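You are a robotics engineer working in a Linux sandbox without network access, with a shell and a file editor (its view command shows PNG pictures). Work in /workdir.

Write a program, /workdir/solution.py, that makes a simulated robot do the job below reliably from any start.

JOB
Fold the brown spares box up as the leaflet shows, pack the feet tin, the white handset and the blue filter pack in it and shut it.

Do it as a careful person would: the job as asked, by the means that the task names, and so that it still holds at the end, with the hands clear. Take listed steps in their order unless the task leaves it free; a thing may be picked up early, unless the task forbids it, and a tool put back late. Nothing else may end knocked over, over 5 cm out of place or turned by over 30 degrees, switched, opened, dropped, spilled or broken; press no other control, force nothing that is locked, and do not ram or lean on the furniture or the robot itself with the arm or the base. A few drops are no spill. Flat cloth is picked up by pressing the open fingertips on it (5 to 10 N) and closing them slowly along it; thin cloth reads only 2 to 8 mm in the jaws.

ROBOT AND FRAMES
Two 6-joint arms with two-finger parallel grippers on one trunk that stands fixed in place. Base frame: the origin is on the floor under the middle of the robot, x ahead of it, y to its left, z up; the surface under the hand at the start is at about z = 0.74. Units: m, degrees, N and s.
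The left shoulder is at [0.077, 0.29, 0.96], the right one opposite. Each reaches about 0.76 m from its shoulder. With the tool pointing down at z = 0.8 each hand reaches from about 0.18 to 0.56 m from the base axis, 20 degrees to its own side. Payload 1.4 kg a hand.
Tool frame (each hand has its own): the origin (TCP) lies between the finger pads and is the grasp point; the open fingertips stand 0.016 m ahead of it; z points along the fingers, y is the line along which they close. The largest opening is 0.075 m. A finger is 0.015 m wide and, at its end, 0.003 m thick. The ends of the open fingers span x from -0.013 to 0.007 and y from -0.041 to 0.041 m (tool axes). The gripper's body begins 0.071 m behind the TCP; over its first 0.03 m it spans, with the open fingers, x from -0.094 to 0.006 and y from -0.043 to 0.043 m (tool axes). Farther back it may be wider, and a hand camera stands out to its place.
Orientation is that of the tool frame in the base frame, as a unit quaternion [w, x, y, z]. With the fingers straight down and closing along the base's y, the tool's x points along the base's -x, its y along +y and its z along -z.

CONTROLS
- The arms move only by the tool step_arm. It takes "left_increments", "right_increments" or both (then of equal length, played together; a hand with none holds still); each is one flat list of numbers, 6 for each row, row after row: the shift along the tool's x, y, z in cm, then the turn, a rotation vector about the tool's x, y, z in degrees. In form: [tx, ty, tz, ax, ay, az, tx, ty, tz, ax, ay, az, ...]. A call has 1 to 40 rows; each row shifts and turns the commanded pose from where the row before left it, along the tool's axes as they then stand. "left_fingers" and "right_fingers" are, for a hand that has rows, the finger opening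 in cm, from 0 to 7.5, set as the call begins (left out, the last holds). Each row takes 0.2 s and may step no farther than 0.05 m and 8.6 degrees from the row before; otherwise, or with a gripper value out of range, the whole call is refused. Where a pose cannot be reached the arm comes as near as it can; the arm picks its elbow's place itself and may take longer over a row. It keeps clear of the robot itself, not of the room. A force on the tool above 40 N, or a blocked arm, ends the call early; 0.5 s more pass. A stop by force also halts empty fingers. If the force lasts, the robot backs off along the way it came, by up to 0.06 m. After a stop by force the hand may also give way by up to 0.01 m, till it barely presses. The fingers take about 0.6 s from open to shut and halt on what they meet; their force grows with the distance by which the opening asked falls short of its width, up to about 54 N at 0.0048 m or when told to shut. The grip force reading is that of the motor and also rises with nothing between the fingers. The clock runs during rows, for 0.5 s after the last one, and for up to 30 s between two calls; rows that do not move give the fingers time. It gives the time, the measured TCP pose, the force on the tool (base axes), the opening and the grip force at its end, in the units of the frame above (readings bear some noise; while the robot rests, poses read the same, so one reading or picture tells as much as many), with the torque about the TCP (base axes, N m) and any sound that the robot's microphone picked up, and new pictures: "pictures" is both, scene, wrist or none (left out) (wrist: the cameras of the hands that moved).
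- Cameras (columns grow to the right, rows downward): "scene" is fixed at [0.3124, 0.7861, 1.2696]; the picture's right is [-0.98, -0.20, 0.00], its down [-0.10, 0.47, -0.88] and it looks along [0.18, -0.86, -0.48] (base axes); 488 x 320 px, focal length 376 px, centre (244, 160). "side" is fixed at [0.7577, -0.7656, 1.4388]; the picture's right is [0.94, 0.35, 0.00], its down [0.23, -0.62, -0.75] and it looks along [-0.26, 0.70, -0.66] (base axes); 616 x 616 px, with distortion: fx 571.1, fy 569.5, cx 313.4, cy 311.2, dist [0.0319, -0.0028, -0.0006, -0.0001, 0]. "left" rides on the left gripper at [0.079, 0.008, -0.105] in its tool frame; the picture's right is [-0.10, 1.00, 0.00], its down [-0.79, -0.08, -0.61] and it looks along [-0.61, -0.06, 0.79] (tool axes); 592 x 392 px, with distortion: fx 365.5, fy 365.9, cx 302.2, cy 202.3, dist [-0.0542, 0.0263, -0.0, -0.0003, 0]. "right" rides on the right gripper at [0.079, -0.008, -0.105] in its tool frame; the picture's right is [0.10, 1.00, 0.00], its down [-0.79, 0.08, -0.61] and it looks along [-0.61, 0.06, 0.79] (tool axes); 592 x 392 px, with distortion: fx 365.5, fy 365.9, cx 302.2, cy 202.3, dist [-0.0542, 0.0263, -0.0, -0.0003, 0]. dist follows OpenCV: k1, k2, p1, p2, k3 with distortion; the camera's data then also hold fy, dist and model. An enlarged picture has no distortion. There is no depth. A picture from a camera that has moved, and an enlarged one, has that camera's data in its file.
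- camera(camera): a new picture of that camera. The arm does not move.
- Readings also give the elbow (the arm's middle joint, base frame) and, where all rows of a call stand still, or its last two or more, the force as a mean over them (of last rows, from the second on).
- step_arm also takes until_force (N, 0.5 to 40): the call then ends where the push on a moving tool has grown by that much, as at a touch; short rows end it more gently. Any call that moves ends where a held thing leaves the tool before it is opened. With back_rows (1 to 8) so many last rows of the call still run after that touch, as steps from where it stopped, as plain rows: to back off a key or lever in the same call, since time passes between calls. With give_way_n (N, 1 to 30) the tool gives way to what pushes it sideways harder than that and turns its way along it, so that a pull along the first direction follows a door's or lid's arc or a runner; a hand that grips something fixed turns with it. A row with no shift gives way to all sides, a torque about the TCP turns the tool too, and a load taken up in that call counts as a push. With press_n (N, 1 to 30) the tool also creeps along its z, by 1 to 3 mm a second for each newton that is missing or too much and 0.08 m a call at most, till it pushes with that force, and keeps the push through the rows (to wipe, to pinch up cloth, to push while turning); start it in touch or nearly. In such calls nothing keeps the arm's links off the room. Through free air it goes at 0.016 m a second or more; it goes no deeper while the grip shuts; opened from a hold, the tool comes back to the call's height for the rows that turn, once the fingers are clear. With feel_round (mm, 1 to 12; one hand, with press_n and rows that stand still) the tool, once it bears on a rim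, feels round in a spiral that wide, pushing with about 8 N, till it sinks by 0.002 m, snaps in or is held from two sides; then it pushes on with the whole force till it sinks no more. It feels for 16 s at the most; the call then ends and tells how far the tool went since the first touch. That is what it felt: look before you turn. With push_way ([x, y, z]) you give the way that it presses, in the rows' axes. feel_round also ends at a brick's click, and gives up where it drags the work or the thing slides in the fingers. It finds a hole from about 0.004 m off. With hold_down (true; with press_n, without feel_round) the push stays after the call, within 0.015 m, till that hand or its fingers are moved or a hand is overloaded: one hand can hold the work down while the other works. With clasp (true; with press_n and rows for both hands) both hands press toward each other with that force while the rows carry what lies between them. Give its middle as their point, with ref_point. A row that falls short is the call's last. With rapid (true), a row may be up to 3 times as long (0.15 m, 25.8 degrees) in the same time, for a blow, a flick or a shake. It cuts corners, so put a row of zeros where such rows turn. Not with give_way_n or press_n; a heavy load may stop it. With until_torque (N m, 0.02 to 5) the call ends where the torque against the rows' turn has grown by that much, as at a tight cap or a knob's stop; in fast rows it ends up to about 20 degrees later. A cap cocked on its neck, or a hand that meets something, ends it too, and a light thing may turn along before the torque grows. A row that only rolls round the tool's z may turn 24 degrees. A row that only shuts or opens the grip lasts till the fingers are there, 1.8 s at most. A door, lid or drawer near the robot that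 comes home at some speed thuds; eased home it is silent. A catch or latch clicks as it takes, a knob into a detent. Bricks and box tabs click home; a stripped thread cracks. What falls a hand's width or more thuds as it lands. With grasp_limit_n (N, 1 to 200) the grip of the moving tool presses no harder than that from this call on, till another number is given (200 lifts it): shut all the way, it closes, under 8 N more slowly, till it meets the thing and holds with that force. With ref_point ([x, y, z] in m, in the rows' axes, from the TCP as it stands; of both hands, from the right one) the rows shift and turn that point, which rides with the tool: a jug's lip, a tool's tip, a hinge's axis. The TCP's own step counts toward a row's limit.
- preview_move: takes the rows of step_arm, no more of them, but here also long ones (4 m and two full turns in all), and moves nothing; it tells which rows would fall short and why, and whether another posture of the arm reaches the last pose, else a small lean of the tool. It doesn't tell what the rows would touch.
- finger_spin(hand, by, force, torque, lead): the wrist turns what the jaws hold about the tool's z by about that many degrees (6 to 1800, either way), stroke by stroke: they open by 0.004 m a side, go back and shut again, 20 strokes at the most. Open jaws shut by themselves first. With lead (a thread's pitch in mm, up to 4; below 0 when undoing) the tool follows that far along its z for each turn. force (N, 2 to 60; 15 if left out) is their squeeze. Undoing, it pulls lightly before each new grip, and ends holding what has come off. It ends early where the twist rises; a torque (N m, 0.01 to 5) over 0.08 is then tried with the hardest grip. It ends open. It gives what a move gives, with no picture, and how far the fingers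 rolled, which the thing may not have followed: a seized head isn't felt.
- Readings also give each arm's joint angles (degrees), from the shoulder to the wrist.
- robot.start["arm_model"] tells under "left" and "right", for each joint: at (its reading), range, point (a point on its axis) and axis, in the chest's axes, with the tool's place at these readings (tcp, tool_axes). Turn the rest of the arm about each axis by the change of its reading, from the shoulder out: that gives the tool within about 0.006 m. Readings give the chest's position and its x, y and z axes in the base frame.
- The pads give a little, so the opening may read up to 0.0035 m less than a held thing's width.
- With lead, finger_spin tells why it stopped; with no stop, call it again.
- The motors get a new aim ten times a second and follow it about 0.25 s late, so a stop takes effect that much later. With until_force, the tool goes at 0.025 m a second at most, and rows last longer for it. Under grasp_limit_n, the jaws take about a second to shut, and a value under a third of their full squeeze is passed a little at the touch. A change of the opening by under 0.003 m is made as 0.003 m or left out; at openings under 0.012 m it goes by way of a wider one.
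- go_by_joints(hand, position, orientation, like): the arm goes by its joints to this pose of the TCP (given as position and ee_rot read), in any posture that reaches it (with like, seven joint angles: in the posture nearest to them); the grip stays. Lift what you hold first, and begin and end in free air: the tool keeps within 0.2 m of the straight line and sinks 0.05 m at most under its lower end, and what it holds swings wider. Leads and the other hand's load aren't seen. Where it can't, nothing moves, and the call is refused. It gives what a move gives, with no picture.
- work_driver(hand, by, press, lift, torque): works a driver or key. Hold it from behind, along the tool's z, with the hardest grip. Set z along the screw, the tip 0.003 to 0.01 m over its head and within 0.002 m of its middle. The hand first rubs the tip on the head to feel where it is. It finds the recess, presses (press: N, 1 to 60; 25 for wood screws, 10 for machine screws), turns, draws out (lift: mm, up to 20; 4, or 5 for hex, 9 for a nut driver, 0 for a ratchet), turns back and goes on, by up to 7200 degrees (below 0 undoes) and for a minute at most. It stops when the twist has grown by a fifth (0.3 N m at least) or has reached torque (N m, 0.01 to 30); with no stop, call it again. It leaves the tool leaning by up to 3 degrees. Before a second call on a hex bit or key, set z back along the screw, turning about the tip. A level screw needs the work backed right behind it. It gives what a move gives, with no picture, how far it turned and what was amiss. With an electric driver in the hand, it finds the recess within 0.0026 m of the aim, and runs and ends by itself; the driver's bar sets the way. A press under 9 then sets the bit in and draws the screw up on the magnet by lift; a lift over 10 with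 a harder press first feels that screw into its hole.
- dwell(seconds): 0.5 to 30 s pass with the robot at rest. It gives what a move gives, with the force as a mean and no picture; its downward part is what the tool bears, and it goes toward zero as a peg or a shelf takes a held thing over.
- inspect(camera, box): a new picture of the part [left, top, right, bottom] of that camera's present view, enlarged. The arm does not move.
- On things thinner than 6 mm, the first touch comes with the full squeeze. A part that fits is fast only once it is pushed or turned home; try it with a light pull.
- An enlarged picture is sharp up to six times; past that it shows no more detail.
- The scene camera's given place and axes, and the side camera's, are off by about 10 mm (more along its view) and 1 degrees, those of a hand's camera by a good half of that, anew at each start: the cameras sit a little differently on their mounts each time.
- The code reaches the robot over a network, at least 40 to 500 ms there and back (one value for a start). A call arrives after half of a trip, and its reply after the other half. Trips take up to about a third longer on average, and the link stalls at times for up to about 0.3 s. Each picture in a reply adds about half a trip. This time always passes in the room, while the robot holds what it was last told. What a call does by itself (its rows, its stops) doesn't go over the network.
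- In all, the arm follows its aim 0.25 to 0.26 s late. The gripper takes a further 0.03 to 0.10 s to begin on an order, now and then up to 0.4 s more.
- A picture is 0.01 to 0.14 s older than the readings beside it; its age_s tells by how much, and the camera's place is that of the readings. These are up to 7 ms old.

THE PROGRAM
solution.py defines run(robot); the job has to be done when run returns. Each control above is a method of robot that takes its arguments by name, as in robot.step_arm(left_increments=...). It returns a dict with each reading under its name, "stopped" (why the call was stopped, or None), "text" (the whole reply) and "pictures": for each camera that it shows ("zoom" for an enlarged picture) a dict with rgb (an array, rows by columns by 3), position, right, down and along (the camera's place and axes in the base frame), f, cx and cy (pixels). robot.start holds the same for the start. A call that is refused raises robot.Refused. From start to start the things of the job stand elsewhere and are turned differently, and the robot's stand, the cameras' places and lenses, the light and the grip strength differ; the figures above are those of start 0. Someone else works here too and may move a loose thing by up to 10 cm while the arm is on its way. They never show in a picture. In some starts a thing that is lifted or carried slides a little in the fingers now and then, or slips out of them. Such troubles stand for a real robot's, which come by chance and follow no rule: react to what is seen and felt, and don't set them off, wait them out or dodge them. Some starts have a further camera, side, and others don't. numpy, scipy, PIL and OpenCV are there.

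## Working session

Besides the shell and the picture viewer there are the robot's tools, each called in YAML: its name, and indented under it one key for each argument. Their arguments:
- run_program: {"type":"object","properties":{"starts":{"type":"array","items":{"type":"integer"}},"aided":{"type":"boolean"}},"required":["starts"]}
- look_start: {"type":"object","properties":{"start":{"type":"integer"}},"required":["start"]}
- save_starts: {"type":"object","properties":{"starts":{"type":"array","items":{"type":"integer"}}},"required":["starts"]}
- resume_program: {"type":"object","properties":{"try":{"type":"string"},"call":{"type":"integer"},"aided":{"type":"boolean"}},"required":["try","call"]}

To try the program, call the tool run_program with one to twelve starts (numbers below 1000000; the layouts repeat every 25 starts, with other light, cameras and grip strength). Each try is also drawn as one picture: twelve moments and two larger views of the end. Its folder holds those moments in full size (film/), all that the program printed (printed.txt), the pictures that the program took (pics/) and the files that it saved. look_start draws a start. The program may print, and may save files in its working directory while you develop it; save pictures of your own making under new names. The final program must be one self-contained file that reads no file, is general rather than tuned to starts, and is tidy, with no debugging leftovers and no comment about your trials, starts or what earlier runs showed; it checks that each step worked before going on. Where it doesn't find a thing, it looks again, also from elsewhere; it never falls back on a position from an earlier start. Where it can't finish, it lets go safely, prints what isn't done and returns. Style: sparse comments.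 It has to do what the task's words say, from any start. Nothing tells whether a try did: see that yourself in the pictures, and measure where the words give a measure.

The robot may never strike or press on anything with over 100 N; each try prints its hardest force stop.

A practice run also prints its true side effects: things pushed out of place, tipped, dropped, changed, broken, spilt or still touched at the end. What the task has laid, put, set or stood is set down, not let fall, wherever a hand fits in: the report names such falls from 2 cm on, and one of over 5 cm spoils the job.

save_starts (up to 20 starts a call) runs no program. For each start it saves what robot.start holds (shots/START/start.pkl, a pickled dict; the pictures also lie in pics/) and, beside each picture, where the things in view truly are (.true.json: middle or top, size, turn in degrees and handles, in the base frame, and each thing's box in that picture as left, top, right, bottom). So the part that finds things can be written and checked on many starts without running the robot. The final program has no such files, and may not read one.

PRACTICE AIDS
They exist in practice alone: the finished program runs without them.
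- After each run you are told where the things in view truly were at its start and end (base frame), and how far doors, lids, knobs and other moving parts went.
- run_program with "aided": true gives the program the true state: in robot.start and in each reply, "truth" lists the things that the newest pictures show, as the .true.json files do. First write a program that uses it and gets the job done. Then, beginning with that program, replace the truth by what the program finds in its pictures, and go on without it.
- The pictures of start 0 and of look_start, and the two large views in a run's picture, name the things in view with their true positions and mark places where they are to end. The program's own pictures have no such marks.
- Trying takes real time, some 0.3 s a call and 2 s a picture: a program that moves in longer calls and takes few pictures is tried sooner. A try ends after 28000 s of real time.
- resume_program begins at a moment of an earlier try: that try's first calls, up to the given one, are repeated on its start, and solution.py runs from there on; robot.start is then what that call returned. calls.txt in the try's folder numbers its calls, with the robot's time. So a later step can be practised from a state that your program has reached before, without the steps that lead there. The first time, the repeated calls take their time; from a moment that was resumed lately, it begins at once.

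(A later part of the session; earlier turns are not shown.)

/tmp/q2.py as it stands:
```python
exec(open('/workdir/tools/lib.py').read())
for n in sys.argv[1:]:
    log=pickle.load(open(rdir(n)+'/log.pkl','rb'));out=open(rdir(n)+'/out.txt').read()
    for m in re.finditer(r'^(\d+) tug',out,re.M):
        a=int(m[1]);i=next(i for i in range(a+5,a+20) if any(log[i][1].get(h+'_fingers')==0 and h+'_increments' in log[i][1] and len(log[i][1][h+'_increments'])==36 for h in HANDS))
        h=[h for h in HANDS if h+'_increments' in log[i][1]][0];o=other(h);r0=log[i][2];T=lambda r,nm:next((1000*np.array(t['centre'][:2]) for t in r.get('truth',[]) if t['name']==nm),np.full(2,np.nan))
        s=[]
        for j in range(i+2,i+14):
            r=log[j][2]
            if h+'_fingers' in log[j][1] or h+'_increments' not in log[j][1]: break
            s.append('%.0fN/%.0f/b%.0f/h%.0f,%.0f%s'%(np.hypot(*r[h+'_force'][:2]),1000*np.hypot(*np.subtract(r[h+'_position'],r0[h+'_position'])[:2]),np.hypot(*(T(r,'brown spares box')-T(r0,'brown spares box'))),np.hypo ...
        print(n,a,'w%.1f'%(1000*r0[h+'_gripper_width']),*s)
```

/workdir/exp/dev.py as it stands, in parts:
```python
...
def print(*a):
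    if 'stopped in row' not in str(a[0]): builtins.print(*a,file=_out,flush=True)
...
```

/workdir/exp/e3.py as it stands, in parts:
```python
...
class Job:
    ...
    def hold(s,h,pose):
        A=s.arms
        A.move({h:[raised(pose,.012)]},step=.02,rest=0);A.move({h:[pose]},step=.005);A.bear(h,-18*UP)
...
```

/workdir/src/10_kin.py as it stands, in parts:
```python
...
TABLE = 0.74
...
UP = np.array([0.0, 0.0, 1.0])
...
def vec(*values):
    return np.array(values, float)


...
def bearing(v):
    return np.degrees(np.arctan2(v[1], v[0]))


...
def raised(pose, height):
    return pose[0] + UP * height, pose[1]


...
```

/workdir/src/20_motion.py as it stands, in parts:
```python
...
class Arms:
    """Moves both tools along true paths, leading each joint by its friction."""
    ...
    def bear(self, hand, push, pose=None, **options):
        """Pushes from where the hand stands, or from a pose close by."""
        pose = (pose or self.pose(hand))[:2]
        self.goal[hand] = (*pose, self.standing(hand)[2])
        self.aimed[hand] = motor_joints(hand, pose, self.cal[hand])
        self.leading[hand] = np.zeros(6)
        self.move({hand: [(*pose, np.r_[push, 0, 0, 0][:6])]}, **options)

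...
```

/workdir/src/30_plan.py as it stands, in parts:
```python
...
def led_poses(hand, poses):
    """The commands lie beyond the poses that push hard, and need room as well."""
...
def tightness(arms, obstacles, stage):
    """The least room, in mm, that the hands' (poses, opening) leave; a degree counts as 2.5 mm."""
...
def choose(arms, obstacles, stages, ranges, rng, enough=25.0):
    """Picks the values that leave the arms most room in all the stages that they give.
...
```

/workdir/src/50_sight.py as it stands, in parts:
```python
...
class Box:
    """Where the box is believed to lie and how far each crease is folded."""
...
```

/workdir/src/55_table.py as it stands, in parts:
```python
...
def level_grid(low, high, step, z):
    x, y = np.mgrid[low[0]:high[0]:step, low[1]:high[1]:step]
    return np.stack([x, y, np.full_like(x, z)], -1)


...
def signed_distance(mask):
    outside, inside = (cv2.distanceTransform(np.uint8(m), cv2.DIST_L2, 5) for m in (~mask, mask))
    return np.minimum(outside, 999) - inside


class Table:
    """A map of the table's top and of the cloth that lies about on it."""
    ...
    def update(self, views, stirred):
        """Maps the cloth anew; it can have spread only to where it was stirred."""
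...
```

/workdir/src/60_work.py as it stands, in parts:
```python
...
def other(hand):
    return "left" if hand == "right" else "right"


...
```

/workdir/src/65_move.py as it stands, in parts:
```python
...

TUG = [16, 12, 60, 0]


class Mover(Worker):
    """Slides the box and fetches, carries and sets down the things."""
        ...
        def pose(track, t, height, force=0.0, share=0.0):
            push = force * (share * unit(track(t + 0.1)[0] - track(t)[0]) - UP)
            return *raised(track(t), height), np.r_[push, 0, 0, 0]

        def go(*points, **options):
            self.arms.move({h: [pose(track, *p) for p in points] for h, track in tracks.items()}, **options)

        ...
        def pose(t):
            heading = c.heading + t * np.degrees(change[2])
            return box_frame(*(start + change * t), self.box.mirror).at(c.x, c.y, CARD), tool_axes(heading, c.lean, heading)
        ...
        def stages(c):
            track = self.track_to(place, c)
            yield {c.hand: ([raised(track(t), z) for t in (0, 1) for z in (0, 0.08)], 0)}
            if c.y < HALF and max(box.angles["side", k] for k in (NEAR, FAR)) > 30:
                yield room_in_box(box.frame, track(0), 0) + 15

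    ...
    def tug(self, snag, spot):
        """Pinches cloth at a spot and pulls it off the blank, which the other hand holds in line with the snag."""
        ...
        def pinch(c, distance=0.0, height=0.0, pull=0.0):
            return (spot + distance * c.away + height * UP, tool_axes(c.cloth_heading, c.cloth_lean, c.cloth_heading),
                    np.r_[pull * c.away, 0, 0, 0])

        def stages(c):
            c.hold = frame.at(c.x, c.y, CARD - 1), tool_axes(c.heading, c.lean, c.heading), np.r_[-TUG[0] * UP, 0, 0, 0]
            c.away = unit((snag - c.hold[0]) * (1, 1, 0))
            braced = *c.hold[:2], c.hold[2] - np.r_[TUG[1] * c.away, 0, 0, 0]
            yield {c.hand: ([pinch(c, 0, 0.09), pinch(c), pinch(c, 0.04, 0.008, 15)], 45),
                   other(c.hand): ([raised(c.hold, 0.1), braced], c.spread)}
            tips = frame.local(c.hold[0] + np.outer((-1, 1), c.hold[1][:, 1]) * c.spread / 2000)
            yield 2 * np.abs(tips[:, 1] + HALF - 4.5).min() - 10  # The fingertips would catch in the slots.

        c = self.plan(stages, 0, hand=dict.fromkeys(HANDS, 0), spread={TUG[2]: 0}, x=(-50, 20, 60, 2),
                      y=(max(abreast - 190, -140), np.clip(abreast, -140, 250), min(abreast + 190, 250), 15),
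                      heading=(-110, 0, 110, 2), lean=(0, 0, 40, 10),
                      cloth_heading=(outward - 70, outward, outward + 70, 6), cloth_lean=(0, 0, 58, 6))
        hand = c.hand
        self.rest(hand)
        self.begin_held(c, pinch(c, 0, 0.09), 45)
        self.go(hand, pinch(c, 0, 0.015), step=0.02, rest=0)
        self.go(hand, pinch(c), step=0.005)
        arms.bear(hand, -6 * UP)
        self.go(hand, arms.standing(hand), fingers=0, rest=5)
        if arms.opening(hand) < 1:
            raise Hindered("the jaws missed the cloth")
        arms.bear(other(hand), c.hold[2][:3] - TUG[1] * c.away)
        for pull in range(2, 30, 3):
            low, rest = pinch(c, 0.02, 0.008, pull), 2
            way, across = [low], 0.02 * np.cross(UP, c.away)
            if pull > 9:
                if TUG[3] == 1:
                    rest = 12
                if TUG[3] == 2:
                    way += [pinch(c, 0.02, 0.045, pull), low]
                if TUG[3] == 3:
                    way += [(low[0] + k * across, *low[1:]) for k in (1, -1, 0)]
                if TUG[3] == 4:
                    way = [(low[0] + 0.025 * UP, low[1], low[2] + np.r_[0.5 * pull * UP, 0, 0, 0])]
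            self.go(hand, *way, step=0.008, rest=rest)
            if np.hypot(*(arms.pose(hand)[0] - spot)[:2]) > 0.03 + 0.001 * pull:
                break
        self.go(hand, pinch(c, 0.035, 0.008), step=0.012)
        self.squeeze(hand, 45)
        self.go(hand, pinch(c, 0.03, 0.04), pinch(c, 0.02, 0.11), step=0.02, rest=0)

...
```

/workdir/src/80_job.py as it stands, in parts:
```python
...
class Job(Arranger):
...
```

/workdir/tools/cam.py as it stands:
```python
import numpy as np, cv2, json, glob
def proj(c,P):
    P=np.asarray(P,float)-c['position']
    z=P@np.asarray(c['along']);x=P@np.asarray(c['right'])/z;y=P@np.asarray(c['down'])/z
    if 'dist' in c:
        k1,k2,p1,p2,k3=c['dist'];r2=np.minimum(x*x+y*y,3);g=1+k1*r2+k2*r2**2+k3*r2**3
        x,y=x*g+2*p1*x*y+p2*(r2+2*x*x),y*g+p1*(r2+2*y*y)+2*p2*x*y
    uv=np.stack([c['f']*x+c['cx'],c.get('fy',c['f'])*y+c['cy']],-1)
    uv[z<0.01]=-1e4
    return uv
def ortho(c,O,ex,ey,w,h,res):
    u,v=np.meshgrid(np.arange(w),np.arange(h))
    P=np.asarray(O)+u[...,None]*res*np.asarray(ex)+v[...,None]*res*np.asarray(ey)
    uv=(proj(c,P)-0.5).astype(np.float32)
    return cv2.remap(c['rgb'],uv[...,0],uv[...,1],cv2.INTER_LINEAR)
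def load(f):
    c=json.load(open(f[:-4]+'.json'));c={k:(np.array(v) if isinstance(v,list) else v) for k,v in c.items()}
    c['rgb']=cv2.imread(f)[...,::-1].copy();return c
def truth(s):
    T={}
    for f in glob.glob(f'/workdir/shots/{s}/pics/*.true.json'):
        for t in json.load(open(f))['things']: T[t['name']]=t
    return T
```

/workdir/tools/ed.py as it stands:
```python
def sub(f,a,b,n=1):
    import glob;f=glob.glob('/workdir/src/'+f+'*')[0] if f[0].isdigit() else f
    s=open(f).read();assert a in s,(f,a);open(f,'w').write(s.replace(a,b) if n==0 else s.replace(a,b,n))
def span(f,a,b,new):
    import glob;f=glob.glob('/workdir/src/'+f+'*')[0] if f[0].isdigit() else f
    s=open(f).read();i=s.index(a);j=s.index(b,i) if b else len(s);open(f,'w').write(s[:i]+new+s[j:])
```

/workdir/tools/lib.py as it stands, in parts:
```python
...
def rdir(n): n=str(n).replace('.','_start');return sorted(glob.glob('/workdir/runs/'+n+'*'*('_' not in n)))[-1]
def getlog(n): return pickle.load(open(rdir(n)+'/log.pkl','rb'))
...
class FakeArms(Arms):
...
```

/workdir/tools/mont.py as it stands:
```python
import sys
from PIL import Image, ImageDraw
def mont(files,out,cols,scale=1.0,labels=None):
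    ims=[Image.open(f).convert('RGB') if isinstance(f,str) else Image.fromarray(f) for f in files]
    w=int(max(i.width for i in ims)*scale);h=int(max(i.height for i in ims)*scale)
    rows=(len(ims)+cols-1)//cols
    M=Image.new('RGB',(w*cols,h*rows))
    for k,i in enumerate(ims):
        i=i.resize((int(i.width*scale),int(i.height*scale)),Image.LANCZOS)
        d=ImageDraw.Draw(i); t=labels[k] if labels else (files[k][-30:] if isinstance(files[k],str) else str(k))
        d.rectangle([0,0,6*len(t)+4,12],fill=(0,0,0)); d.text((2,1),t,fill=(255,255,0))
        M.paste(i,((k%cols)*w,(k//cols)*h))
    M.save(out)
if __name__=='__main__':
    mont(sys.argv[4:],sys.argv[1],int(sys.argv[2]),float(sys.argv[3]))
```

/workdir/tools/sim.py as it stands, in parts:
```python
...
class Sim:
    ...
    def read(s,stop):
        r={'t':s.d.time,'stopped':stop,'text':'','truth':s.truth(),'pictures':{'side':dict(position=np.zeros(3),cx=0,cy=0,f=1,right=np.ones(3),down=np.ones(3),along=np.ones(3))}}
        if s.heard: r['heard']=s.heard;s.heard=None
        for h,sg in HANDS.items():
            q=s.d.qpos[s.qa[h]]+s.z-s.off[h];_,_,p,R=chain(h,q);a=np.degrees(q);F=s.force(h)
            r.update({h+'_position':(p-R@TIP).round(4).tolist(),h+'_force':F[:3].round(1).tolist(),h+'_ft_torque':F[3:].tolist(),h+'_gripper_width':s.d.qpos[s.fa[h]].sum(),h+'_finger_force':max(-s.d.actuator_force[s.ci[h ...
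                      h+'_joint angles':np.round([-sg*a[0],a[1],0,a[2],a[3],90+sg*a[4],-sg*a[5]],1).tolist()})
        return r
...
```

```bash
cd /workdir; grep -n "tug\|plan" runs/067_start{27,52,77,102}/out.txt runs/066_start{52,102,77,27}/out.txt | cut -c1-220; python3 /tmp/q2.py 067.27 067.52 066.52 066.102 066.77 | cut -c1-400; cat tools/lib.py
```

```text
runs/067_start27/out.txt:5:26 tug 590,-153,1 at 616,-173,1 > at=450,-71,-69.5   
runs/067_start27/out.txt:7:65 tug 545,-121,1 at 577,-110,1 > at=410,-51,-78.5  ORAN-3-40 
runs/067_start52/out.txt:5:26 tug 591,-155,1 at 616,-170,1 > at=448,-75,-68.8   
runs/067_start52/out.txt:7:   STOP [('tug', 1412)] +80  the held thing left the tool; the commanded pose is
runs/067_start52/out.txt:8:64 tug 546,-124,1 at 577,-113,1 > at=405,-59,-80.7  ORAN-47+16 
runs/067_start52/out.txt:10:   STOP [('tug', 1412)] +122  the force on the tool passed its limit at 40 N (the
runs/067_start52/out.txt:11:106 tug 496,-120,1 at 520,-119,1 > at=390,-51,-92.9  ORAN-74+20 
runs/067_start52/out.txt:13:148 tug 481,-132,1 at 499,-131,1 > at=373,-38,-100.4  ORAN-59+4 
runs/067_start77/out.txt:5:26 tug 592,-143,1 at 628,-143,1 > at=451,-83,-68.7   
runs/067_start77/out.txt:7:62 tug 550,-126,1 at 577,-113,1 > at=443,-93,-85.3  ORAN-21-10 FOLD-1-14 
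runs/067_start77/out.txt:9:   STOP [('tug', 1412)] +120  the force on the tool passed its limit at 40 N (the
runs/067_start77/out.txt:10:103 tug 526,-158,1 at 556,-158,1 > at=437,-93,-95.2  ORAN-31-13 
runs/067_start77/out.txt:12:146 tug 519,-178,1 at 538,-179,1 > at=408,-75,-99.0  ORAN-20-32 
runs/067_start102/out.txt:5:26 tug 597,-143,1 at 631,-143,1 > at=453,-79,-68.4   
runs/067_start102/out.txt:7:   STOP [('tug', 1412)] +78  the arm was blocked; the commanded pose is now the 
runs/067_start102/out.txt:8:62 tug 555,-120,1 at 583,-107,1 > at=421,-65,-79.1  ORAN-31+5 
runs/067_start102/out.txt:10:   STOP [('tug', 1412)] +121  the arm was blocked; the commanded pose is now the 
runs/067_start102/out.txt:11:104 tug 512,-120,1 at 538,-116,1 > at=408,-61,-89.1  ORAN-59+13 agree 0.83/4
runs/067_start102/out.txt:13:147 tug 486,-137,1 at 511,-140,1 > at=428,-73,-97.5  ORAN-68+5 agree 0.97/8
runs/067_start102/out.txt:15:191 tug 496,-158,1 at 517,-161,1 > at=419,-77,-102.2  ORAN-71-6 
runs/066_start52/out.txt:5:   STOP [('tug', 1400)] +44  the force on the tool passed its limit at 40 N (the
runs/066_start52/out.txt:6:26 tug 595,-159,1 at 616,-170,1 > at=475,-94,-79.9  FOLD-3-17 agree 0.82/4
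runs/066_start52/out.txt:8:   STOP [('tug', 1400)] +84  the force on the tool passed its limit at 40 N (the
runs/066_start52/out.txt:9:68 tug 569,-154,1 at 595,-155,1 > at=475,-100,-93.8  ORAN-8-7 
runs/066_start52/out.txt:11:109 tug 566,-178,1 at 589,-179,1 > at=446,-79,-92.3  ORAN-1-15 
runs/066_start52/out.txt:33:  plan pinch left 90 y=-12 pitch=15 room=8
runs/066_start52/out.txt:35:  plan pinch left 90 y=-12 pitch=15 room=8
runs/066_start52/out.txt:37:  plan pinch left 90 y=-12 pitch=15 room=8
runs/066_start52/out.txt:39:  plan pinch left 90 y=-12 pitch=15 room=8
runs/066_start52/out.txt:62:  plan carry right lean=-40 tilt=-6 0 0 along=5 180 room=-23
runs/066_start102/out.txt:5:26 tug 600,-159,1 at 622,-173,1 > at=454,-79,-67.7   
runs/066_start102/out.txt:7:64 tug 565,-125,1 at 592,-119,1 > at=481,-98,-87.2  ORAN+34-25 FOLD+0-18 agree 0.97/8
runs/066_start102/out.txt:70:  plan carry right lean=-40 tilt=-6 0 0 along=5 180 room=-23
runs/066_start77/out.txt:5:26 tug 589,-153,1 at 616,-173,1 > at=449,-77,-69.4   
runs/066_start77/out.txt:7:   STOP [('tug', 1400)] +79  the force on the tool passed its limit at 40 N (the
runs/066_start77/out.txt:8:62 tug 543,-131,1 at 577,-131,1 > at=437,-85,-86.9  ORAN-32-6 
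runs/066_start77/out.txt:10:105 tug 521,-180,1 at 541,-185,1 > at=404,-67,-94.0  ORAN-38-35 
runs/066_start77/out.txt:62:  plan carry right lean=-27 tilt=2 0 0 along=0.82 0 room=-42
runs/066_start27/out.txt:5:26 tug 593,-154,1 at 619,-173,1 > at=457,-77,-70.5   
runs/066_start27/out.txt:7:   STOP [('tug', 1400)] +82  the force on the tool passed its limit at 40 N (the
runs/066_start27/out.txt:8:64 tug 559,-147,1 at 586,-146,1 > at=449,-77,-84.4  ORAN-29-7 
runs/066_start27/out.txt:10:   STOP [('tug', 1400)] +123  the force on the tool passed its limit at 40 N (the
runs/066_start27/out.txt:11:108 tug 528,-154,1 at 556,-155,1 > at=429,-68,-97.0  ORAN-43-5 
runs/066_start27/out.txt:13:   STOP [('tug', 1400)] +168  the force on the tool passed its limit at 42 N (the
runs/066_start27/out.txt:14:149 tug 501,-151,1 at 529,-152,1 > at=447,-84,-107.6  ORAN-45-23 FOLD+4-16 agree 0.98/8
runs/066_start27/out.txt:16:   STOP [('tug', 1400)] +212  the force on the tool passed its limit at 44 N (the
runs/066_start27/out.txt:17:195 tug 513,-179,1 at 535,-182,1 > at=424,-81,-107.4  ORAN-51-28 
067.27 26 w8.4 9N/13/b0/h7,20 10N/17/b1/h7,20 8N/21/b1/h6,19 5N/61/b0/h7,21 6N/40/b0/h7,20
067.27 65 w3.6 7N/15/b0/h7,19 7N/18/b0/h7,19 10N/22/b0/h8,20 11N/25/b1/h9,19 16N/28/b1/h8,19 19N/33/b2/h9,18 18N/38/b4/h10,20 1N/178/b3/h8,20 6N/51/b3/h8,19
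067.52 26 w7.4 6N/33/b0/h6,22 5N/39/b1/h8,23 5N/52/b1/h7,21 5N/42/b1/h6,22
067.52 64 w5.7 7N/7/b0/h12,19 9N/10/b0/h10,19 9N/12/b0/h11,18 9N/29/b6/h8,18 1N/120/b7/h1,3!9 (righ 1N/120/b7/h9,21 5N/51/b7/h9,20
067.52 106 w3.7 7N/6/b0/h6,22 10N/8/b0/h5,22 11N/10/b0/h6,22 9N/28/b16/h5,21 1N/28/b23/h2,4!9 (left
067.52 148 w4.1 8N/6/b0/h7,23 10N/7/b0/h8,22 12N/9/b0/h8,22 10N/14/b3/h8,20 12N/22/b5/h8,21 1N/119/b13/h8,20 4N/50/b13/h8,21
066.52 26 w7.1 8N/9/b0/h4,24 7N/14/b0/h5,24 8N/33/b0/h5,24 7N/35/b0/h4,23 9N/41/b1/h5,22 12N/51/b6/h5,22 0N/55/b25/h1,-0!3 (left
066.52 68 w4.1 9N/5/b0/h5,21 8N/7/b0/h6,20 13N/12/b3/h5,20 15N/15/b4/h7,21 1N/50/b42/h1,1!4 (left
066.52 109 w4.6 9N/7/b0/h3,21 3N/56/b0/h3,22 5N/50/b0/h1,22
066.102 26 w8.1 4N/23/b0/h7,19 5N/37/b0/h6,19 5N/53/b0/h6,18 5N/42/b0/h6,18
066.102 64 w3.7 8N/6/b0/h5,20 11N/9/b0/h5,20 12N/12/b0/h7,20 12N/14/b0/h6,21 14N/40/b24/h6,18 14N/42/b24/h5,19 12N/74/b55/h5,17 15N/76/b55/h5,19 2N/176/b69/h6,17 6N/49/b69/h5,18
066.77 26 w8.4 6N/29/b0/h2,22 5N/39/b0/h1,22 6N/39/b0/h1,22
066.77 62 w4.4 7N/8/b0/h1,24 10N/11/b0/h1,24 11N/20/b6/h1,21 11N/34/b16/h0,19 11N/44/b23/h1,17 2N/53/b44/h1,-0!4 (left
066.77 105 w4.6 8N/15/b0/h2,22 9N/20/b4/h0,20 8N/22/b4/h1,20 9N/26/b5/h2,21 3N/97/b7/h2,20 5N/48/b7/h1,21
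import sys,glob,pickle,json
sys.path.insert(0,'/workdir/tools')
for _f in sorted(glob.glob('/workdir/src/[0-8]*.py')): exec(compile(open(_f).read(),_f,'exec'))
np.set_printoptions(precision=2,suppress=True,linewidth=200)
from mont import mont
from cam import load,truth
def q2R(q): return Rotation.from_quat([q[1],q[2],q[3],q[0]]).as_matrix()
def rdir(n): n=str(n).replace('.','_start');return sorted(glob.glob('/workdir/runs/'+n+'*'*('_' not in n)))[-1]
def getlog(n): return pickle.load(open(rdir(n)+'/log.pkl','rb'))
def rpose(r,h): R=q2R(r[h+'_ee_rot']);return np.array(r[h+'_position'])+R@TIP,R
class FakeArms(Arms):
    def __init__(s,cal): s.cal=dict(cal);s.way={};s.goal={h:None for h in HANDS}
class Run:
    """a finished try: R.view(shot), R.looks, R.survey()"""
    def __init__(s,n):
        s.dir=rdir(n);s.__dict__.update(pickle.load(open(s.dir+'/looks.pkl','rb')));s.log=getlog(n);s.arms=FakeArms(s.cal);s.file={}
        import zlib;m=[pickle.loads(zlib.decompress(x)) for x in list(pickle.load(open(s.dir+'/marks.pkl','rb')).values())[:1]];s.edge=m[0]['table'][0] if m and 'table' in m[0] else None
        for h in HANDS:
            F=sorted(glob.glob(s.dir+f'/pics/*_{h}.png'),key=lambda f:int(f.split('/')[-1].split('_')[0]));S=[x for x in s.shots if x['hand']==h]
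            for x,f in zip(S,F[len(F)-len(S):]): s.file[x['n'],h]=f
    def view(s,x,bal=True):
        s.arms.reading=s.log[x['i']][2];s.arms.way[x['hand']]=x['way'];c=load(s.file[x['n'],x['hand']]);v=View(s.arms,x['hand'],c);v.rgb=c['rgb']
        if bal: v.balance(*s.balances[v.hand])
        if bal and s.edge: v.mind_floor(s.edge)
        return v
    def survey(s): return [s.view(x) for x in s.shots[:2*len(SURVEY)]]
def overlay(v,box,k=2,col=(0,255,0),im=None):
    im=cv2.resize(v.rgb,None,fx=k,fy=k,interpolation=cv2.INTER_CUBIC) if im is None else im
    P,_,o,i=Shape(box.angles).outline(box.frame.local(v.place()[0]))
    for p in v.pixels(box.frame.world(P[o|i])): cv2.circle(im,tuple(np.clip((p+.5)*k,-9,9999).astype(int).tolist()),0 if k<2 else 1,col,-1)
    return im
```

```bash
cd /workdir; cp -r src old/src_067; cat > /tmp/e.py <<'EOF'
exec(open('/workdir/tools/ed.py').read())
sub('65',"""

TUG = [16, 12, 60, 0]
""","")
sub('65',"np.r_[-TUG[0] * UP, 0, 0, 0]","vec(0, 0, -16, 0, 0, 0)")
sub('65',"c.hold[2] - np.r_[TUG[1] * c.away, 0, 0, 0]","c.hold[2] - np.r_[12 * c.away, 0, 0, 0]")
sub('65',"""            braced = *c.hold[:2]""","""            c.braced = *c.hold[:2]""")
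sub('65',"([raised(c.hold, 0.1), braced], c.spread)}","([raised(c.hold, 0.1), c.braced], c.spread)}")
sub('65',"spread={TUG[2]: 0}","spread={60: 0}")
sub('65',"arms.bear(other(hand), c.hold[2][:3] - TUG[1] * c.away)","arms.bear(other(hand), c.braced[2])")
span('65',"            low, rest = pinch(c, 0.02, 0.008, pull), 2","            if np.hypot(*(arms.pose(hand)[0] - spot)","""            self.go(hand, pinch(c, 0.02, 0.008, pull), step=0.008, rest=12 if pull > 9 else 2)
""")
EOF
python3 /tmp/e.py; sed -n 1,12p src/65_move.py; sed -n 42,90p src/65_move.py
cat > /tmp/t.py <<'EOF'
exec(open('/workdir/tools/lib.py').read())
import zlib
for run,mark,snag,spot in (('067.27',65,(545,-121),(577,-110)),('067.27',26,(590,-153),(616,-173)),('066.77',62,(543,-131),(577,-131))):
    m=pickle.loads(zlib.decompress(pickle.load(open(rdir(run)+'/marks.pkl','rb'))[mark]))
    J=Job.__new__(Job);J.arms=FakeArms(m['arms']['cal']);J.box=Box();J.box.__dict__.update(m['box']);J.__dict__.update(m['job'])
    t=J.table=Table.__new__(Table);t.points=level_grid(t.LOW,t.HIGH,t.CELL,TABLE);t.edge,top,t.cloth=m['table'];t.inland=t.CELL*signed_distance(~top);t.update([],False)
    class Stop(Exception): pass
    for w in (0,6,4,3):
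      for seed in (0,1):
        def plan(stages,least,**r):
            def give(c):
                st=next(stages(c));p=st[c.hand][0][2];return 1000*np.linalg.norm(led_poses(c.hand,[p])[0][0]-p[0]) if len(led_poses(c.hand,[p])) else 0
            def st2(c):
                yield from stages(c)
                if w: yield 38-give(c)/w
            c=choose(J.arms,t.heaps,st2,r,np.random.default_rng(seed),25)
            print(run,mark,w,'give %.0f'%give(c),c.hand,'room %.0f'%min(tightness(J.arms,t.heaps,s) for s in stages(c)),*['%s=%.0f'%(k,v) for k,v in vars(c).items() if isinstance(v,float) and k!='room'],'away %.0f'%bearing(c.away));raise Stop
        J.plan=plan
        try: J.tug(vec(*snag,741)/1000,vec(*spot,743)/1000)
        except Stop: pass
EOF
OMP_NUM_THREADS=1 python3 /tmp/t.py
```

```text
# ---------------------------------------------------------------- moving things about

SLIDING = dict(x=(-20, 25, 50, 2), heading=(-80, 0, 80, 4), lean=(0, 0, 45, 15))


class Mover(Worker):
    """Slides the box and fetches, carries and sets down the things."""

    def stroke(self, tracks, press):
        """Presses fingertips on something and draws it along; a track gives the poses from 0 to 1."""
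            track = self.track_to(place, c)
            yield {c.hand: ([raised(track(t), z) for t in (0, 1) for z in (0, 0.08)], 0)}
            if c.y < HALF and max(box.angles["side", k] for k in (NEAR, FAR)) > 30:
                yield room_in_box(box.frame, track(0), 0) + 15

        plans = [self.plan(stages, hand={self.front_hand: 0}, y=(-50, -30, 10, 2), **SLIDING),
                 self.plan(stages, hand={self.back_hand: 0}, y=(180, 230, 265, 2), **SLIDING)]
        tracks = {c.hand: self.track_to(place, c) for c in plans}
        box.place = place - 0.25 * wrap(place - box.place, 2 * np.pi)
        self.stroke(tracks, 8)

    def tug(self, snag, spot):
        """Pinches cloth at a spot and pulls it off the blank, which the other hand holds in line with the snag."""
        arms, frame = self.arms, self.box.frame
        outward, abreast = np.clip(bearing(spot - frame.at(0, frame.local(spot)[1])), -50, 50), frame.local(snag)[1]

        def pinch(c, distance=0.0, height=0.0, pull=0.0):
            return (spot + distance * c.away + height * UP, tool_axes(c.cloth_heading, c.cloth_lean, c.cloth_heading),
                    np.r_[pull * c.away, 0, 0, 0])

        def stages(c):
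            c.hold = frame.at(c.x, c.y, CARD - 1), tool_axes(c.heading, c.lean, c.heading), vec(0, 0, -16, 0, 0, 0)
            c.away = unit((snag - c.hold[0]) * (1, 1, 0))
            c.braced = *c.hold[:2], c.hold[2] - np.r_[12 * c.away, 0, 0, 0]
            yield {c.hand: ([pinch(c, 0, 0.09), pinch(c), pinch(c, 0.04, 0.008, 15)], 45),
                   other(c.hand): ([raised(c.hold, 0.1), c.braced], c.spread)}
            tips = frame.local(c.hold[0] + np.outer((-1, 1), c.hold[1][:, 1]) * c.spread / 2000)
            yield 2 * np.abs(tips[:, 1] + HALF - 4.5).min() - 10  # The fingertips would catch in the slots.

        c = self.plan(stages, 0, hand=dict.fromkeys(HANDS, 0), spread={60: 0}, x=(-50, 20, 60, 2),
                      y=(max(abreast - 190, -140), np.clip(abreast, -140, 250), min(abreast + 190, 250), 15),
                      heading=(-110, 0, 110, 2), lean=(0, 0, 40, 10),
                      cloth_heading=(outward - 70, outward, outward + 70, 6), cloth_lean=(0, 0, 58, 6))
        hand = c.hand
        self.rest(hand)
        self.begin_held(c, pinch(c, 0, 0.09), 45)
        self.go(hand, pinch(c, 0, 0.015), step=0.02, rest=0)
        self.go(hand, pinch(c), step=0.005)
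        arms.bear(hand, -6 * UP)
        self.go(hand, arms.standing(hand), fingers=0, rest=5)
        if arms.opening(hand) < 1:
            raise Hindered("the jaws missed the cloth")
        arms.bear(other(hand), c.braced[2])
        for pull in range(2, 30, 3):
            self.go(hand, pinch(c, 0.02, 0.008, pull), step=0.008, rest=12 if pull > 9 else 2)
            if np.hypot(*(arms.pose(hand)[0] - spot)[:2]) > 0.03 + 0.001 * pull:
                break
        self.go(hand, pinch(c, 0.035, 0.008), step=0.012)
        self.squeeze(hand, 45)
067.27 65 0 give 108 right room 25 x=15 y=-29 heading=-39 lean=21 cloth_heading=23 cloth_lean=24 away -32
067.27 65 0 give 108 right room 25 x=21 y=-74 heading=31 lean=0 cloth_heading=18 cloth_lean=22 away -39
067.27 65 6 give 107 right room 20 x=7 y=-25 heading=-48 lean=21 cloth_heading=19 cloth_lean=22 away -33
067.27 65 6 give 106 right room 20 x=37 y=-71 heading=32 lean=1 cloth_heading=8 cloth_lean=21 away -36
067.27 65 4 give 103 right room 12 x=37 y=-34 heading=49 lean=0 cloth_heading=6 cloth_lean=21 away -29
067.27 65 4 give 102 right room 13 x=47 y=-18 heading=52 lean=0 cloth_heading=13 cloth_lean=22 away -23
067.27 65 3 give 100 right room 5 x=44 y=-5 heading=58 lean=0 cloth_heading=17 cloth_lean=21 away -21
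067.27 65 3 give 100 right room 6 x=47 y=0 heading=63 lean=0 cloth_heading=16 cloth_lean=22 away -19
067.27 26 0 give 108 right room 25 x=24 y=6 heading=-35 lean=23 cloth_heading=39 cloth_lean=32 away -21
067.27 26 0 give 109 right room 25 x=25 y=-25 heading=-12 lean=17 cloth_heading=28 cloth_lean=29 away -28
067.27 26 6 give 106 right room 21 x=24 y=4 heading=-45 lean=21 cloth_heading=36 cloth_lean=30 away -21
067.27 26 6 give 106 right room 21 x=28 y=-35 heading=-7 lean=13 cloth_heading=13 cloth_lean=27 away -29
067.27 26 4 give 106 right room 12 x=39 y=17 heading=-50 lean=18 cloth_heading=45 cloth_lean=35 away -15
067.27 26 4 give 103 right room 12 x=16 y=2 heading=-32 lean=22 cloth_heading=16 cloth_lean=26 away -24
067.27 26 3 give 99 right room 6 x=33 y=36 heading=-50 lean=22 cloth_heading=56 cloth_lean=34 away -11
067.27 26 3 give 98 right room 5 x=34 y=18 heading=-50 lean=26 cloth_heading=15 cloth_lean=26 away -16
066.77 62 0 give 107 right room 25 x=14 y=-22 heading=59 lean=0 cloth_heading=35 cloth_lean=22 away -32
066.77 62 0 give 106 right room 26 x=22 y=-72 heading=2 lean=7 cloth_heading=9 cloth_lean=20 away -40
066.77 62 6 give 104 right room 21 x=28 y=-24 heading=69 lean=0 cloth_heading=19 cloth_lean=21 away -30
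066.77 62 6 give 104 right room 21 x=26 y=-20 heading=-71 lean=21 cloth_heading=15 cloth_lean=21 away -29
066.77 62 4 give 100 right room 13 x=43 y=-12 heading=50 lean=0 cloth_heading=11 cloth_lean=20 away -24
066.77 62 4 give 102 right room 13 x=35 y=-23 heading=34 lean=4 cloth_heading=11 cloth_lean=20 away -28
066.77 62 3 give 98 right room 5 x=41 y=9 heading=56 lean=0 cloth_heading=15 cloth_lean=20 away -19
066.77 62 3 give 103 right room 5 x=16 y=-24 heading=6 lean=10 cloth_heading=13 cloth_lean=18 away -32
```

```bash
cd /workdir; cp -r src old/src_068; cat > /tmp/t2.py <<'EOF'
exec(open('/workdir/tools/lib.py').read())
import zlib
m=pickle.loads(zlib.decompress(pickle.load(open(rdir('067.27')+'/marks.pkl','rb'))[65]))
J=Job.__new__(Job);J.arms=FakeArms(m['arms']['cal']);J.box=Box();J.box.__dict__.update(m['box']);J.__dict__.update(m['job'])
t=J.table=Table.__new__(Table);t.points=level_grid(t.LOW,t.HIGH,t.CELL,TABLE);t.edge,top,t.cloth=m['table'];t.inland=t.CELL*signed_distance(~top);t.update([],False)
log=getlog('067.27')
class R:
    start=log[65][2];Refused=KeyError
    def step_arm(s,**k): print('step',{a:(len(b)//6 if isinstance(b,list) else b) for a,b in k.items()});return dict(s.start,stopped=None)
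    def go_by_joints(s,**k): return s.start
J.arms=Arms(R());J.arms.cal=m['arms']['cal']
J.tug(vec(545,-121,741)/1000,vec(577,-110,743)/1000)
EOF
OMP_NUM_THREADS=1 python3 /tmp/t2.py; cat src/*.py > /tmp/final.py; python3 -m pyflakes /tmp/final.py 2>&1 | head; grep -n "#" /tmp/final.py | cut -c1-170; awk 'length>125' /tmp/final.py | wc -l
```

```text
step {'right_increments': 10}
step {'left_increments': 12, 'grasp_limit_n': 200, 'left_fingers': 6.0}
step {'left_increments': 5}
step {'left_increments': 4}
step {'left_increments': 16}
step {'right_increments': 11, 'grasp_limit_n': 200, 'right_fingers': 4.5}
step {'right_increments': 4}
step {'right_increments': 5}
step {'right_increments': 8}
step {'right_increments': 6, 'right_fingers': 0.0}
step {'left_increments': 3}
step {'right_increments': 27}
step {'right_increments': 3}
step {'right_increments': 3, 'grasp_limit_n': 200, 'right_fingers': 4.5}
step {'right_increments': 7}
python3.13: No module named pyflakes
84:# ---------------------------------------------------------------- arm model
85:# Poses are (point, axes); the point is the middle between the fingertips.
146:# Calibration: joint offsets, base shift, base tilt, camera shift, camera turn, sag, play.
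208:# ---------------------------------------------------------------- motion
382:# ---------------------------------------------------------------- choosing postures
506:# ---------------------------------------------------------------- the box
507:# Box axes, in mm from the middle of its base: y toward the lid, x toward the robot.
620:# ---------------------------------------------------------------- seeing
891:# ---------------------------------------------------------------- the table and the loose things
1092:# ---------------------------------------------------------------- working at the table
1094:# Places of the left hand (x, y, z, heading, lean, toward) that show the table and the arm's errors.
1100:# Spots that the left camera searches for a thing; those of the right one lie opposite.
1315:# ---------------------------------------------------------------- moving things about
1381:            yield 2 * np.abs(tips[:, 1] + HALF - 4.5).min() - 10  # The fingertips would catch in the slots.
1508:# ---------------------------------------------------------------- folding
1602:        # Two fingertips on the lid keep the box from turning.
1876:# ---------------------------------------------------------------- keeping the work in order
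1878:# What a hand passes over when it comes in low for the front wall's edge, in the box's axes.
2028:# ---------------------------------------------------------------- the job
0
```

```bash
cd /workdir; cat src/*.py > solution.py; python3 -m py_compile solution.py && cp solution.py old/solution_068.py; grep -c "" solution.py; grep -n "TUG\|open(\|pickle\|truth" solution.py
```

```text
2153
```

run_program:
  starts: [125,126,127,128,129,130,131,132,133,134,135,136]

```text
start 125: the program ran to its end; ended at 1734 s after 879 calls; force stops 1, the hardest at 42 N; side effects: none; picture: runs/068_start125/film.png
truly, at the start (base frame, m): brown spares box middle [0.451, -0.047, 0.742], turned -158.0 degrees; feet tin middle [0.399, 0.304, 0.752], turned -49.0 degrees; brown spares box inside top [0.451, -0.048, 0.744], turned -158.0 degrees; white handset middle [0.643, 0.059, 0.748], turned 117.0 degrees; blue filter pack middle [0.663, -0.431, 0.75], turned -158.0 degrees; brown spares box inner wall middle [0.391, 0.102, 0.742], turned to -0.0 degrees (shut 90.0, open 0.0); brown spares box wall top middle [0.4, 0.079, 0.742], turned to -0.0 degrees (shut 90.0, open 0.0); brown spares box front wall middle [0.41, 0.055, 0.742], turned to -0.0 degrees (shut 90.0, open 0.0); brown spares box right side middle [0.349, -0.088, 0.742], turned to 0.1 degrees (shut 90.0, open 0.0); brown spares box right front ear middle [0.308, 0.016, 0.742], turned to 0.0 degrees (shut 90.0, open 0.0); brown spares box left front ear middle [0.51, 0.098, 0.743], turned to -0.0 degrees (shut 90.0, open 0.0); brown spares box right back ear middle [0.39, -0.188, 0.742], turned to -0.0 degrees (shut 90.0, open 0.0); brown spares box back wall middle [0.492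, -0.148, 0.742], turned to 0.0 degrees (shut 90.0, open 0.0); brown spares box left side middle [0.552, -0.006, 0.743], turned to -0.0 degrees (shut 90.0, open 0.0); brown spares box right lid wing middle [0.44, -0.285, 0.742], turned to 0.0 degrees (shut 90.0, open 0.0); brown spares box lid middle [0.531, -0.245, 0.742], turned to -0.0 degrees (shut 90.0, open 0.0)
truly, at the end (base frame, m): brown spares box middle [0.39, 0.102, 0.741], turned 173.0 degrees; feet tin middle [0.42, 0.123, 0.755], turned -108.0 degrees; brown spares box inside top [0.389, 0.101, 0.743], turned 173.0 degrees; white handset middle [0.385, 0.056, 0.751], turned 82.0 degrees; blue filter pack middle [0.349, 0.134, 0.753], turned -6.0 degrees; brown spares box wall top middle [0.4, 0.185, 0.787], turned to 86.0 degrees (shut 90.0, open 0.0); brown spares box right front ear middle [0.342, 0.192, 0.764], turned to 89.6 degrees (shut 90.0, open 0.0); brown spares box front wall middle [0.4, 0.189, 0.764], turned to 89.3 degrees (shut 90.0, open 0.0); brown spares box lid flap middle [0.399, 0.177, 0.769], turned to 86.8 degrees (shut 90.0, open 0.0); brown spares box inner wall middle [0.4, 0.181, 0.765], turned to 93.1 degrees (shut 90.0, open 0.0); brown spares box left front ear middle [0.458, 0.178, 0.764], turned to 89.6 degrees (shut 90.0, open 0.0); brown spares box lid middle [0.389, 0.095, 0.787], turned to 92.7 degrees (shut 90.0, open 0.0); brown spares box right lid wing middle [0.307, 0.109, 0.769], turned to 87.6 degrees (shut 90.0, open 0.0); brown spares box right side middle [0.303, 0.113, 0.764], turned to 89.1 degrees (shut 90.0, open 0.0); brown spares box back wall middle [0.379, 0.015, 0.764], turned to 87.1 degrees (shut 90.0, open 0.0); brown spares box left lid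 wing middle [0.471, 0.088, 0.769], turned to 88.4 degrees (shut 90.0, open 0.0)
truly, parts that move: brown spares box inner wall turns from 90 (shut) to 0 (open) degrees: -0 at the start, -0.1 to 107.7 on the way, 93.1 at the end; brown spares box wall top turns from 90 (shut) to 0 (open) degrees: -0 at the start, -0 to 97.5 on the way, 86 at the end; brown spares box front wall turns from 90 (shut) to 0 (open) degrees: -0 at the start, -0.1 to 90.5 on the way, 89.3 at the end; brown spares box right side turns from 90 (shut) to 0 (open) degrees: 0.1 at the start, 0.1 to 150.8 on the way, 89.1 at the end; brown spares box right front ear turns from 90 (shut) to 0 (open) degrees: 0 at the start, -34.2 to 172 on the way, 89.6 at the end; brown spares box left front ear turns from 90 (shut) to 0 (open) degrees: -0 at the start, -17.2 to 166.7 on the way, 89.6 at the end; brown spares box right back ear turns from 90 (shut) to 0 (open) degrees: -0 at the start, -34.7 to 172 on the way, 89.4 at the end; brown spares box back wall turns from 90 (shut) to 0 (open) degrees: 0 at the start, -0.1 to 90.6 on the way, 87.1 at the end
Done: finding the box.
Done: freeing it.
Done: folding the sides up.
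Done: turning the ears in.
Done: locking the front wall.
folding a wing of the lid: stopped in row 2 (right hand): the force on the tool passed its limit at 42 N (the readings are from after the stop); the commanded pose is now the measured one
Done: folding the lid's wings and flap.
Done: packing.
Done: shutting the lid.
The box is folded, packed and shut.

start 126: the program ran to its end; ended at 1569 s after 826 calls; force stops 0; side effects: none; picture: runs/068_start126/film.png
truly, at the start (base frame, m): brown spares box middle [0.443, 0.077, 0.741], turned 173.0 degrees; feet tin middle [0.393, 0.348, 0.752], turned 29.0 degrees; brown spares box inside top [0.442, 0.076, 0.743], turned 173.0 degrees; white handset middle [0.448, 0.454, 0.748], turned 94.0 degrees; blue filter pack middle [0.602, -0.309, 0.75], turned -2.0 degrees; brown spares box right lid wing middle [0.318, -0.126, 0.741], turned to 0.0 degrees (shut 90.0, open 0.0); brown spares box right front ear middle [0.348, 0.201, 0.741], turned to -0.0 degrees (shut 90.0, open 0.0); brown spares box right back ear middle [0.321, -0.018, 0.741], turned to 0.0 degrees (shut 90.0, open 0.0); brown spares box lid middle [0.417, -0.134, 0.741], turned to -0.0 degrees (shut 90.0, open 0.0); brown spares box back wall middle [0.43, -0.031, 0.741], turned to -0.0 degrees (shut 90.0, open 0.0); brown spares box inner wall middle [0.462, 0.237, 0.741], turned to 0.0 degrees (shut 90.0, open 0.0); brown spares box wall top middle [0.459, 0.211, 0.741], turned to 0.0 degrees (shut 90.0, open 0.0); brown spares box front wall middle [0.456, 0.186, 0.741], turned to -0.0 degrees (shut 90.0, open 0.0); brown spares box right side middle [0.334, 0.09, 0.741], turned to 0.0 degrees (shut 90.0,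 open 0.0); brown spares box lid flap middle [0.405, -0.233, 0.741], turned to 0.0 degrees (shut 90.0, open 0.0); brown spares box left lid wing middle [0.515, -0.149, 0.741], turned to 0.0 degrees (shut 90.0, open 0.0)
truly, at the end (base frame, m): brown spares box middle [0.426, 0.124, 0.741], turned 178.0 degrees; feet tin middle [0.458, 0.15, 0.755], turned -124.0 degrees; brown spares box inside top [0.426, 0.123, 0.743], turned 178.0 degrees; white handset middle [0.423, 0.074, 0.751], turned 87.0 degrees; blue filter pack middle [0.384, 0.15, 0.753], turned 178.0 degrees; brown spares box wall top middle [0.429, 0.208, 0.787], turned to 89.8 degrees (shut 90.0, open 0.0); brown spares box right front ear middle [0.371, 0.21, 0.764], turned to 89.6 degrees (shut 90.0, open 0.0); brown spares box front wall middle [0.429, 0.211, 0.764], turned to 89.3 degrees (shut 90.0, open 0.0); brown spares box lid flap middle [0.429, 0.2, 0.769], turned to 86.7 degrees (shut 90.0, open 0.0); brown spares box inner wall middle [0.429, 0.204, 0.764], turned to 89.3 degrees (shut 90.0, open 0.0); brown spares box left front ear middle [0.488, 0.206, 0.764], turned to 89.6 degrees (shut 90.0, open 0.0); folded orange t-shirt middle [0.433, -0.408, 0.771], turned -89.0 degrees; brown spares box lid middle [0.426, 0.117, 0.787], turned to 92.8 degrees (shut 90.0, open 0.0); folded orange t-shirt middle [0.431, -0.405, 0.75], turned -91.0 degrees; brown spares box right lid wing middle [0.343, 0.123, 0.769], turned to 87.5 degrees (shut 90.0, open 0.0); brown spares box right side middle [0.339, 0.128, 0.764], turned to 89.2 degrees (shut 90.0, open 0.0)
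truly, parts that move: brown spares box right lid wing turns from 90 (shut) to 0 (open) degrees: 0 at the start, 0 to 159.7 on the way, 87.5 at the end; brown spares box right front ear turns from 90 (shut) to 0 (open) degrees: -0 at the start, -41.9 to 172 on the way, 89.6 at the end; brown spares box right back ear turns from 90 (shut) to 0 (open) degrees: 0 at the start, -42.3 to 172 on the way, 89.3 at the end; brown spares box lid turns from 90 (shut) to 0 (open) degrees: -0 at the start, -0.5 to 92.8 on the way, 92.8 at the end; brown spares box back wall turns from 90 (shut) to 0 (open) degrees: -0 at the start, -0.1 to 90.6 on the way, 87.1 at the end; brown spares box inner wall turns from 90 (shut) to 0 (open) degrees: 0 at the start, -0.1 to 110.3 on the way, 89.3 at the end; brown spares box wall top turns from 90 (shut) to 0 (open) degrees: 0 at the start, 0 to 97.5 on the way, 89.8 at the end; brown spares box front wall turns from 90 (shut) to 0 (open) degrees: -0 at the start, -0.1 to 90.5 on the way, 89.3 at the end
Done: finding the box.
Done: freeing it.
Done: folding the sides up.
Done: turning the ears in.
Done: locking the front wall.
Done: folding the lid's wings and flap.
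Done: packing.
Done: shutting the lid.
The box is folded, packed and shut.

start 127: the program ran to its end; ended at 2165 s after 912 calls; force stops 1, the hardest at 40 N; side effects: none; picture: runs/068_start127/film.png
truly, at the start (base frame, m): brown spares box middle [0.486, -0.096, 0.743], turned -153.0 degrees; feet tin middle [0.347, 0.265, 0.752], turned -26.0 degrees; brown spares box inside top [0.487, -0.098, 0.744], turned -153.0 degrees; white handset middle [0.562, 0.229, 0.748], turned -47.0 degrees; blue filter pack middle [0.683, -0.515, 0.75], turned -149.0 degrees; brown spares box inner wall middle [0.413, 0.047, 0.742], turned to -0.0 degrees (shut 90.0, open 0.0); brown spares box wall top middle [0.424, 0.024, 0.743], turned to -0.0 degrees (shut 90.0, open 0.0); brown spares box right front ear middle [0.338, -0.046, 0.742], turned to 0.1 degrees (shut 90.0, open 0.0); brown spares box front wall middle [0.436, 0.001, 0.743], turned to -0.0 degrees (shut 90.0, open 0.0); brown spares box right side middle [0.389, -0.146, 0.742], turned to 0.1 degrees (shut 90.0, open 0.0); brown spares box left front ear middle [0.532, 0.053, 0.744], turned to -0.0 degrees (shut 90.0, open 0.0); brown spares box right back ear middle [0.438, -0.243, 0.742], turned to -0.0 degrees (shut 90.0, open 0.0); brown spares box back wall middle [0.536, -0.194, 0.743], turned to 0.0 degrees (shut 90.0, open 0.0); brown spares box left side middle [0.583, -0.047, 0.744], turned to 0.0 degrees (shut 90.0, open 0.0); brown spares box right lid wing middle [0.496, -0.334, 0.742], turned to -0.0 degrees (shut 90.0, open 0.0); brown spares box lid middle [0.583, -0.286, 0.743], turned to -0.3 degrees (shut 90.0, open 0.0)
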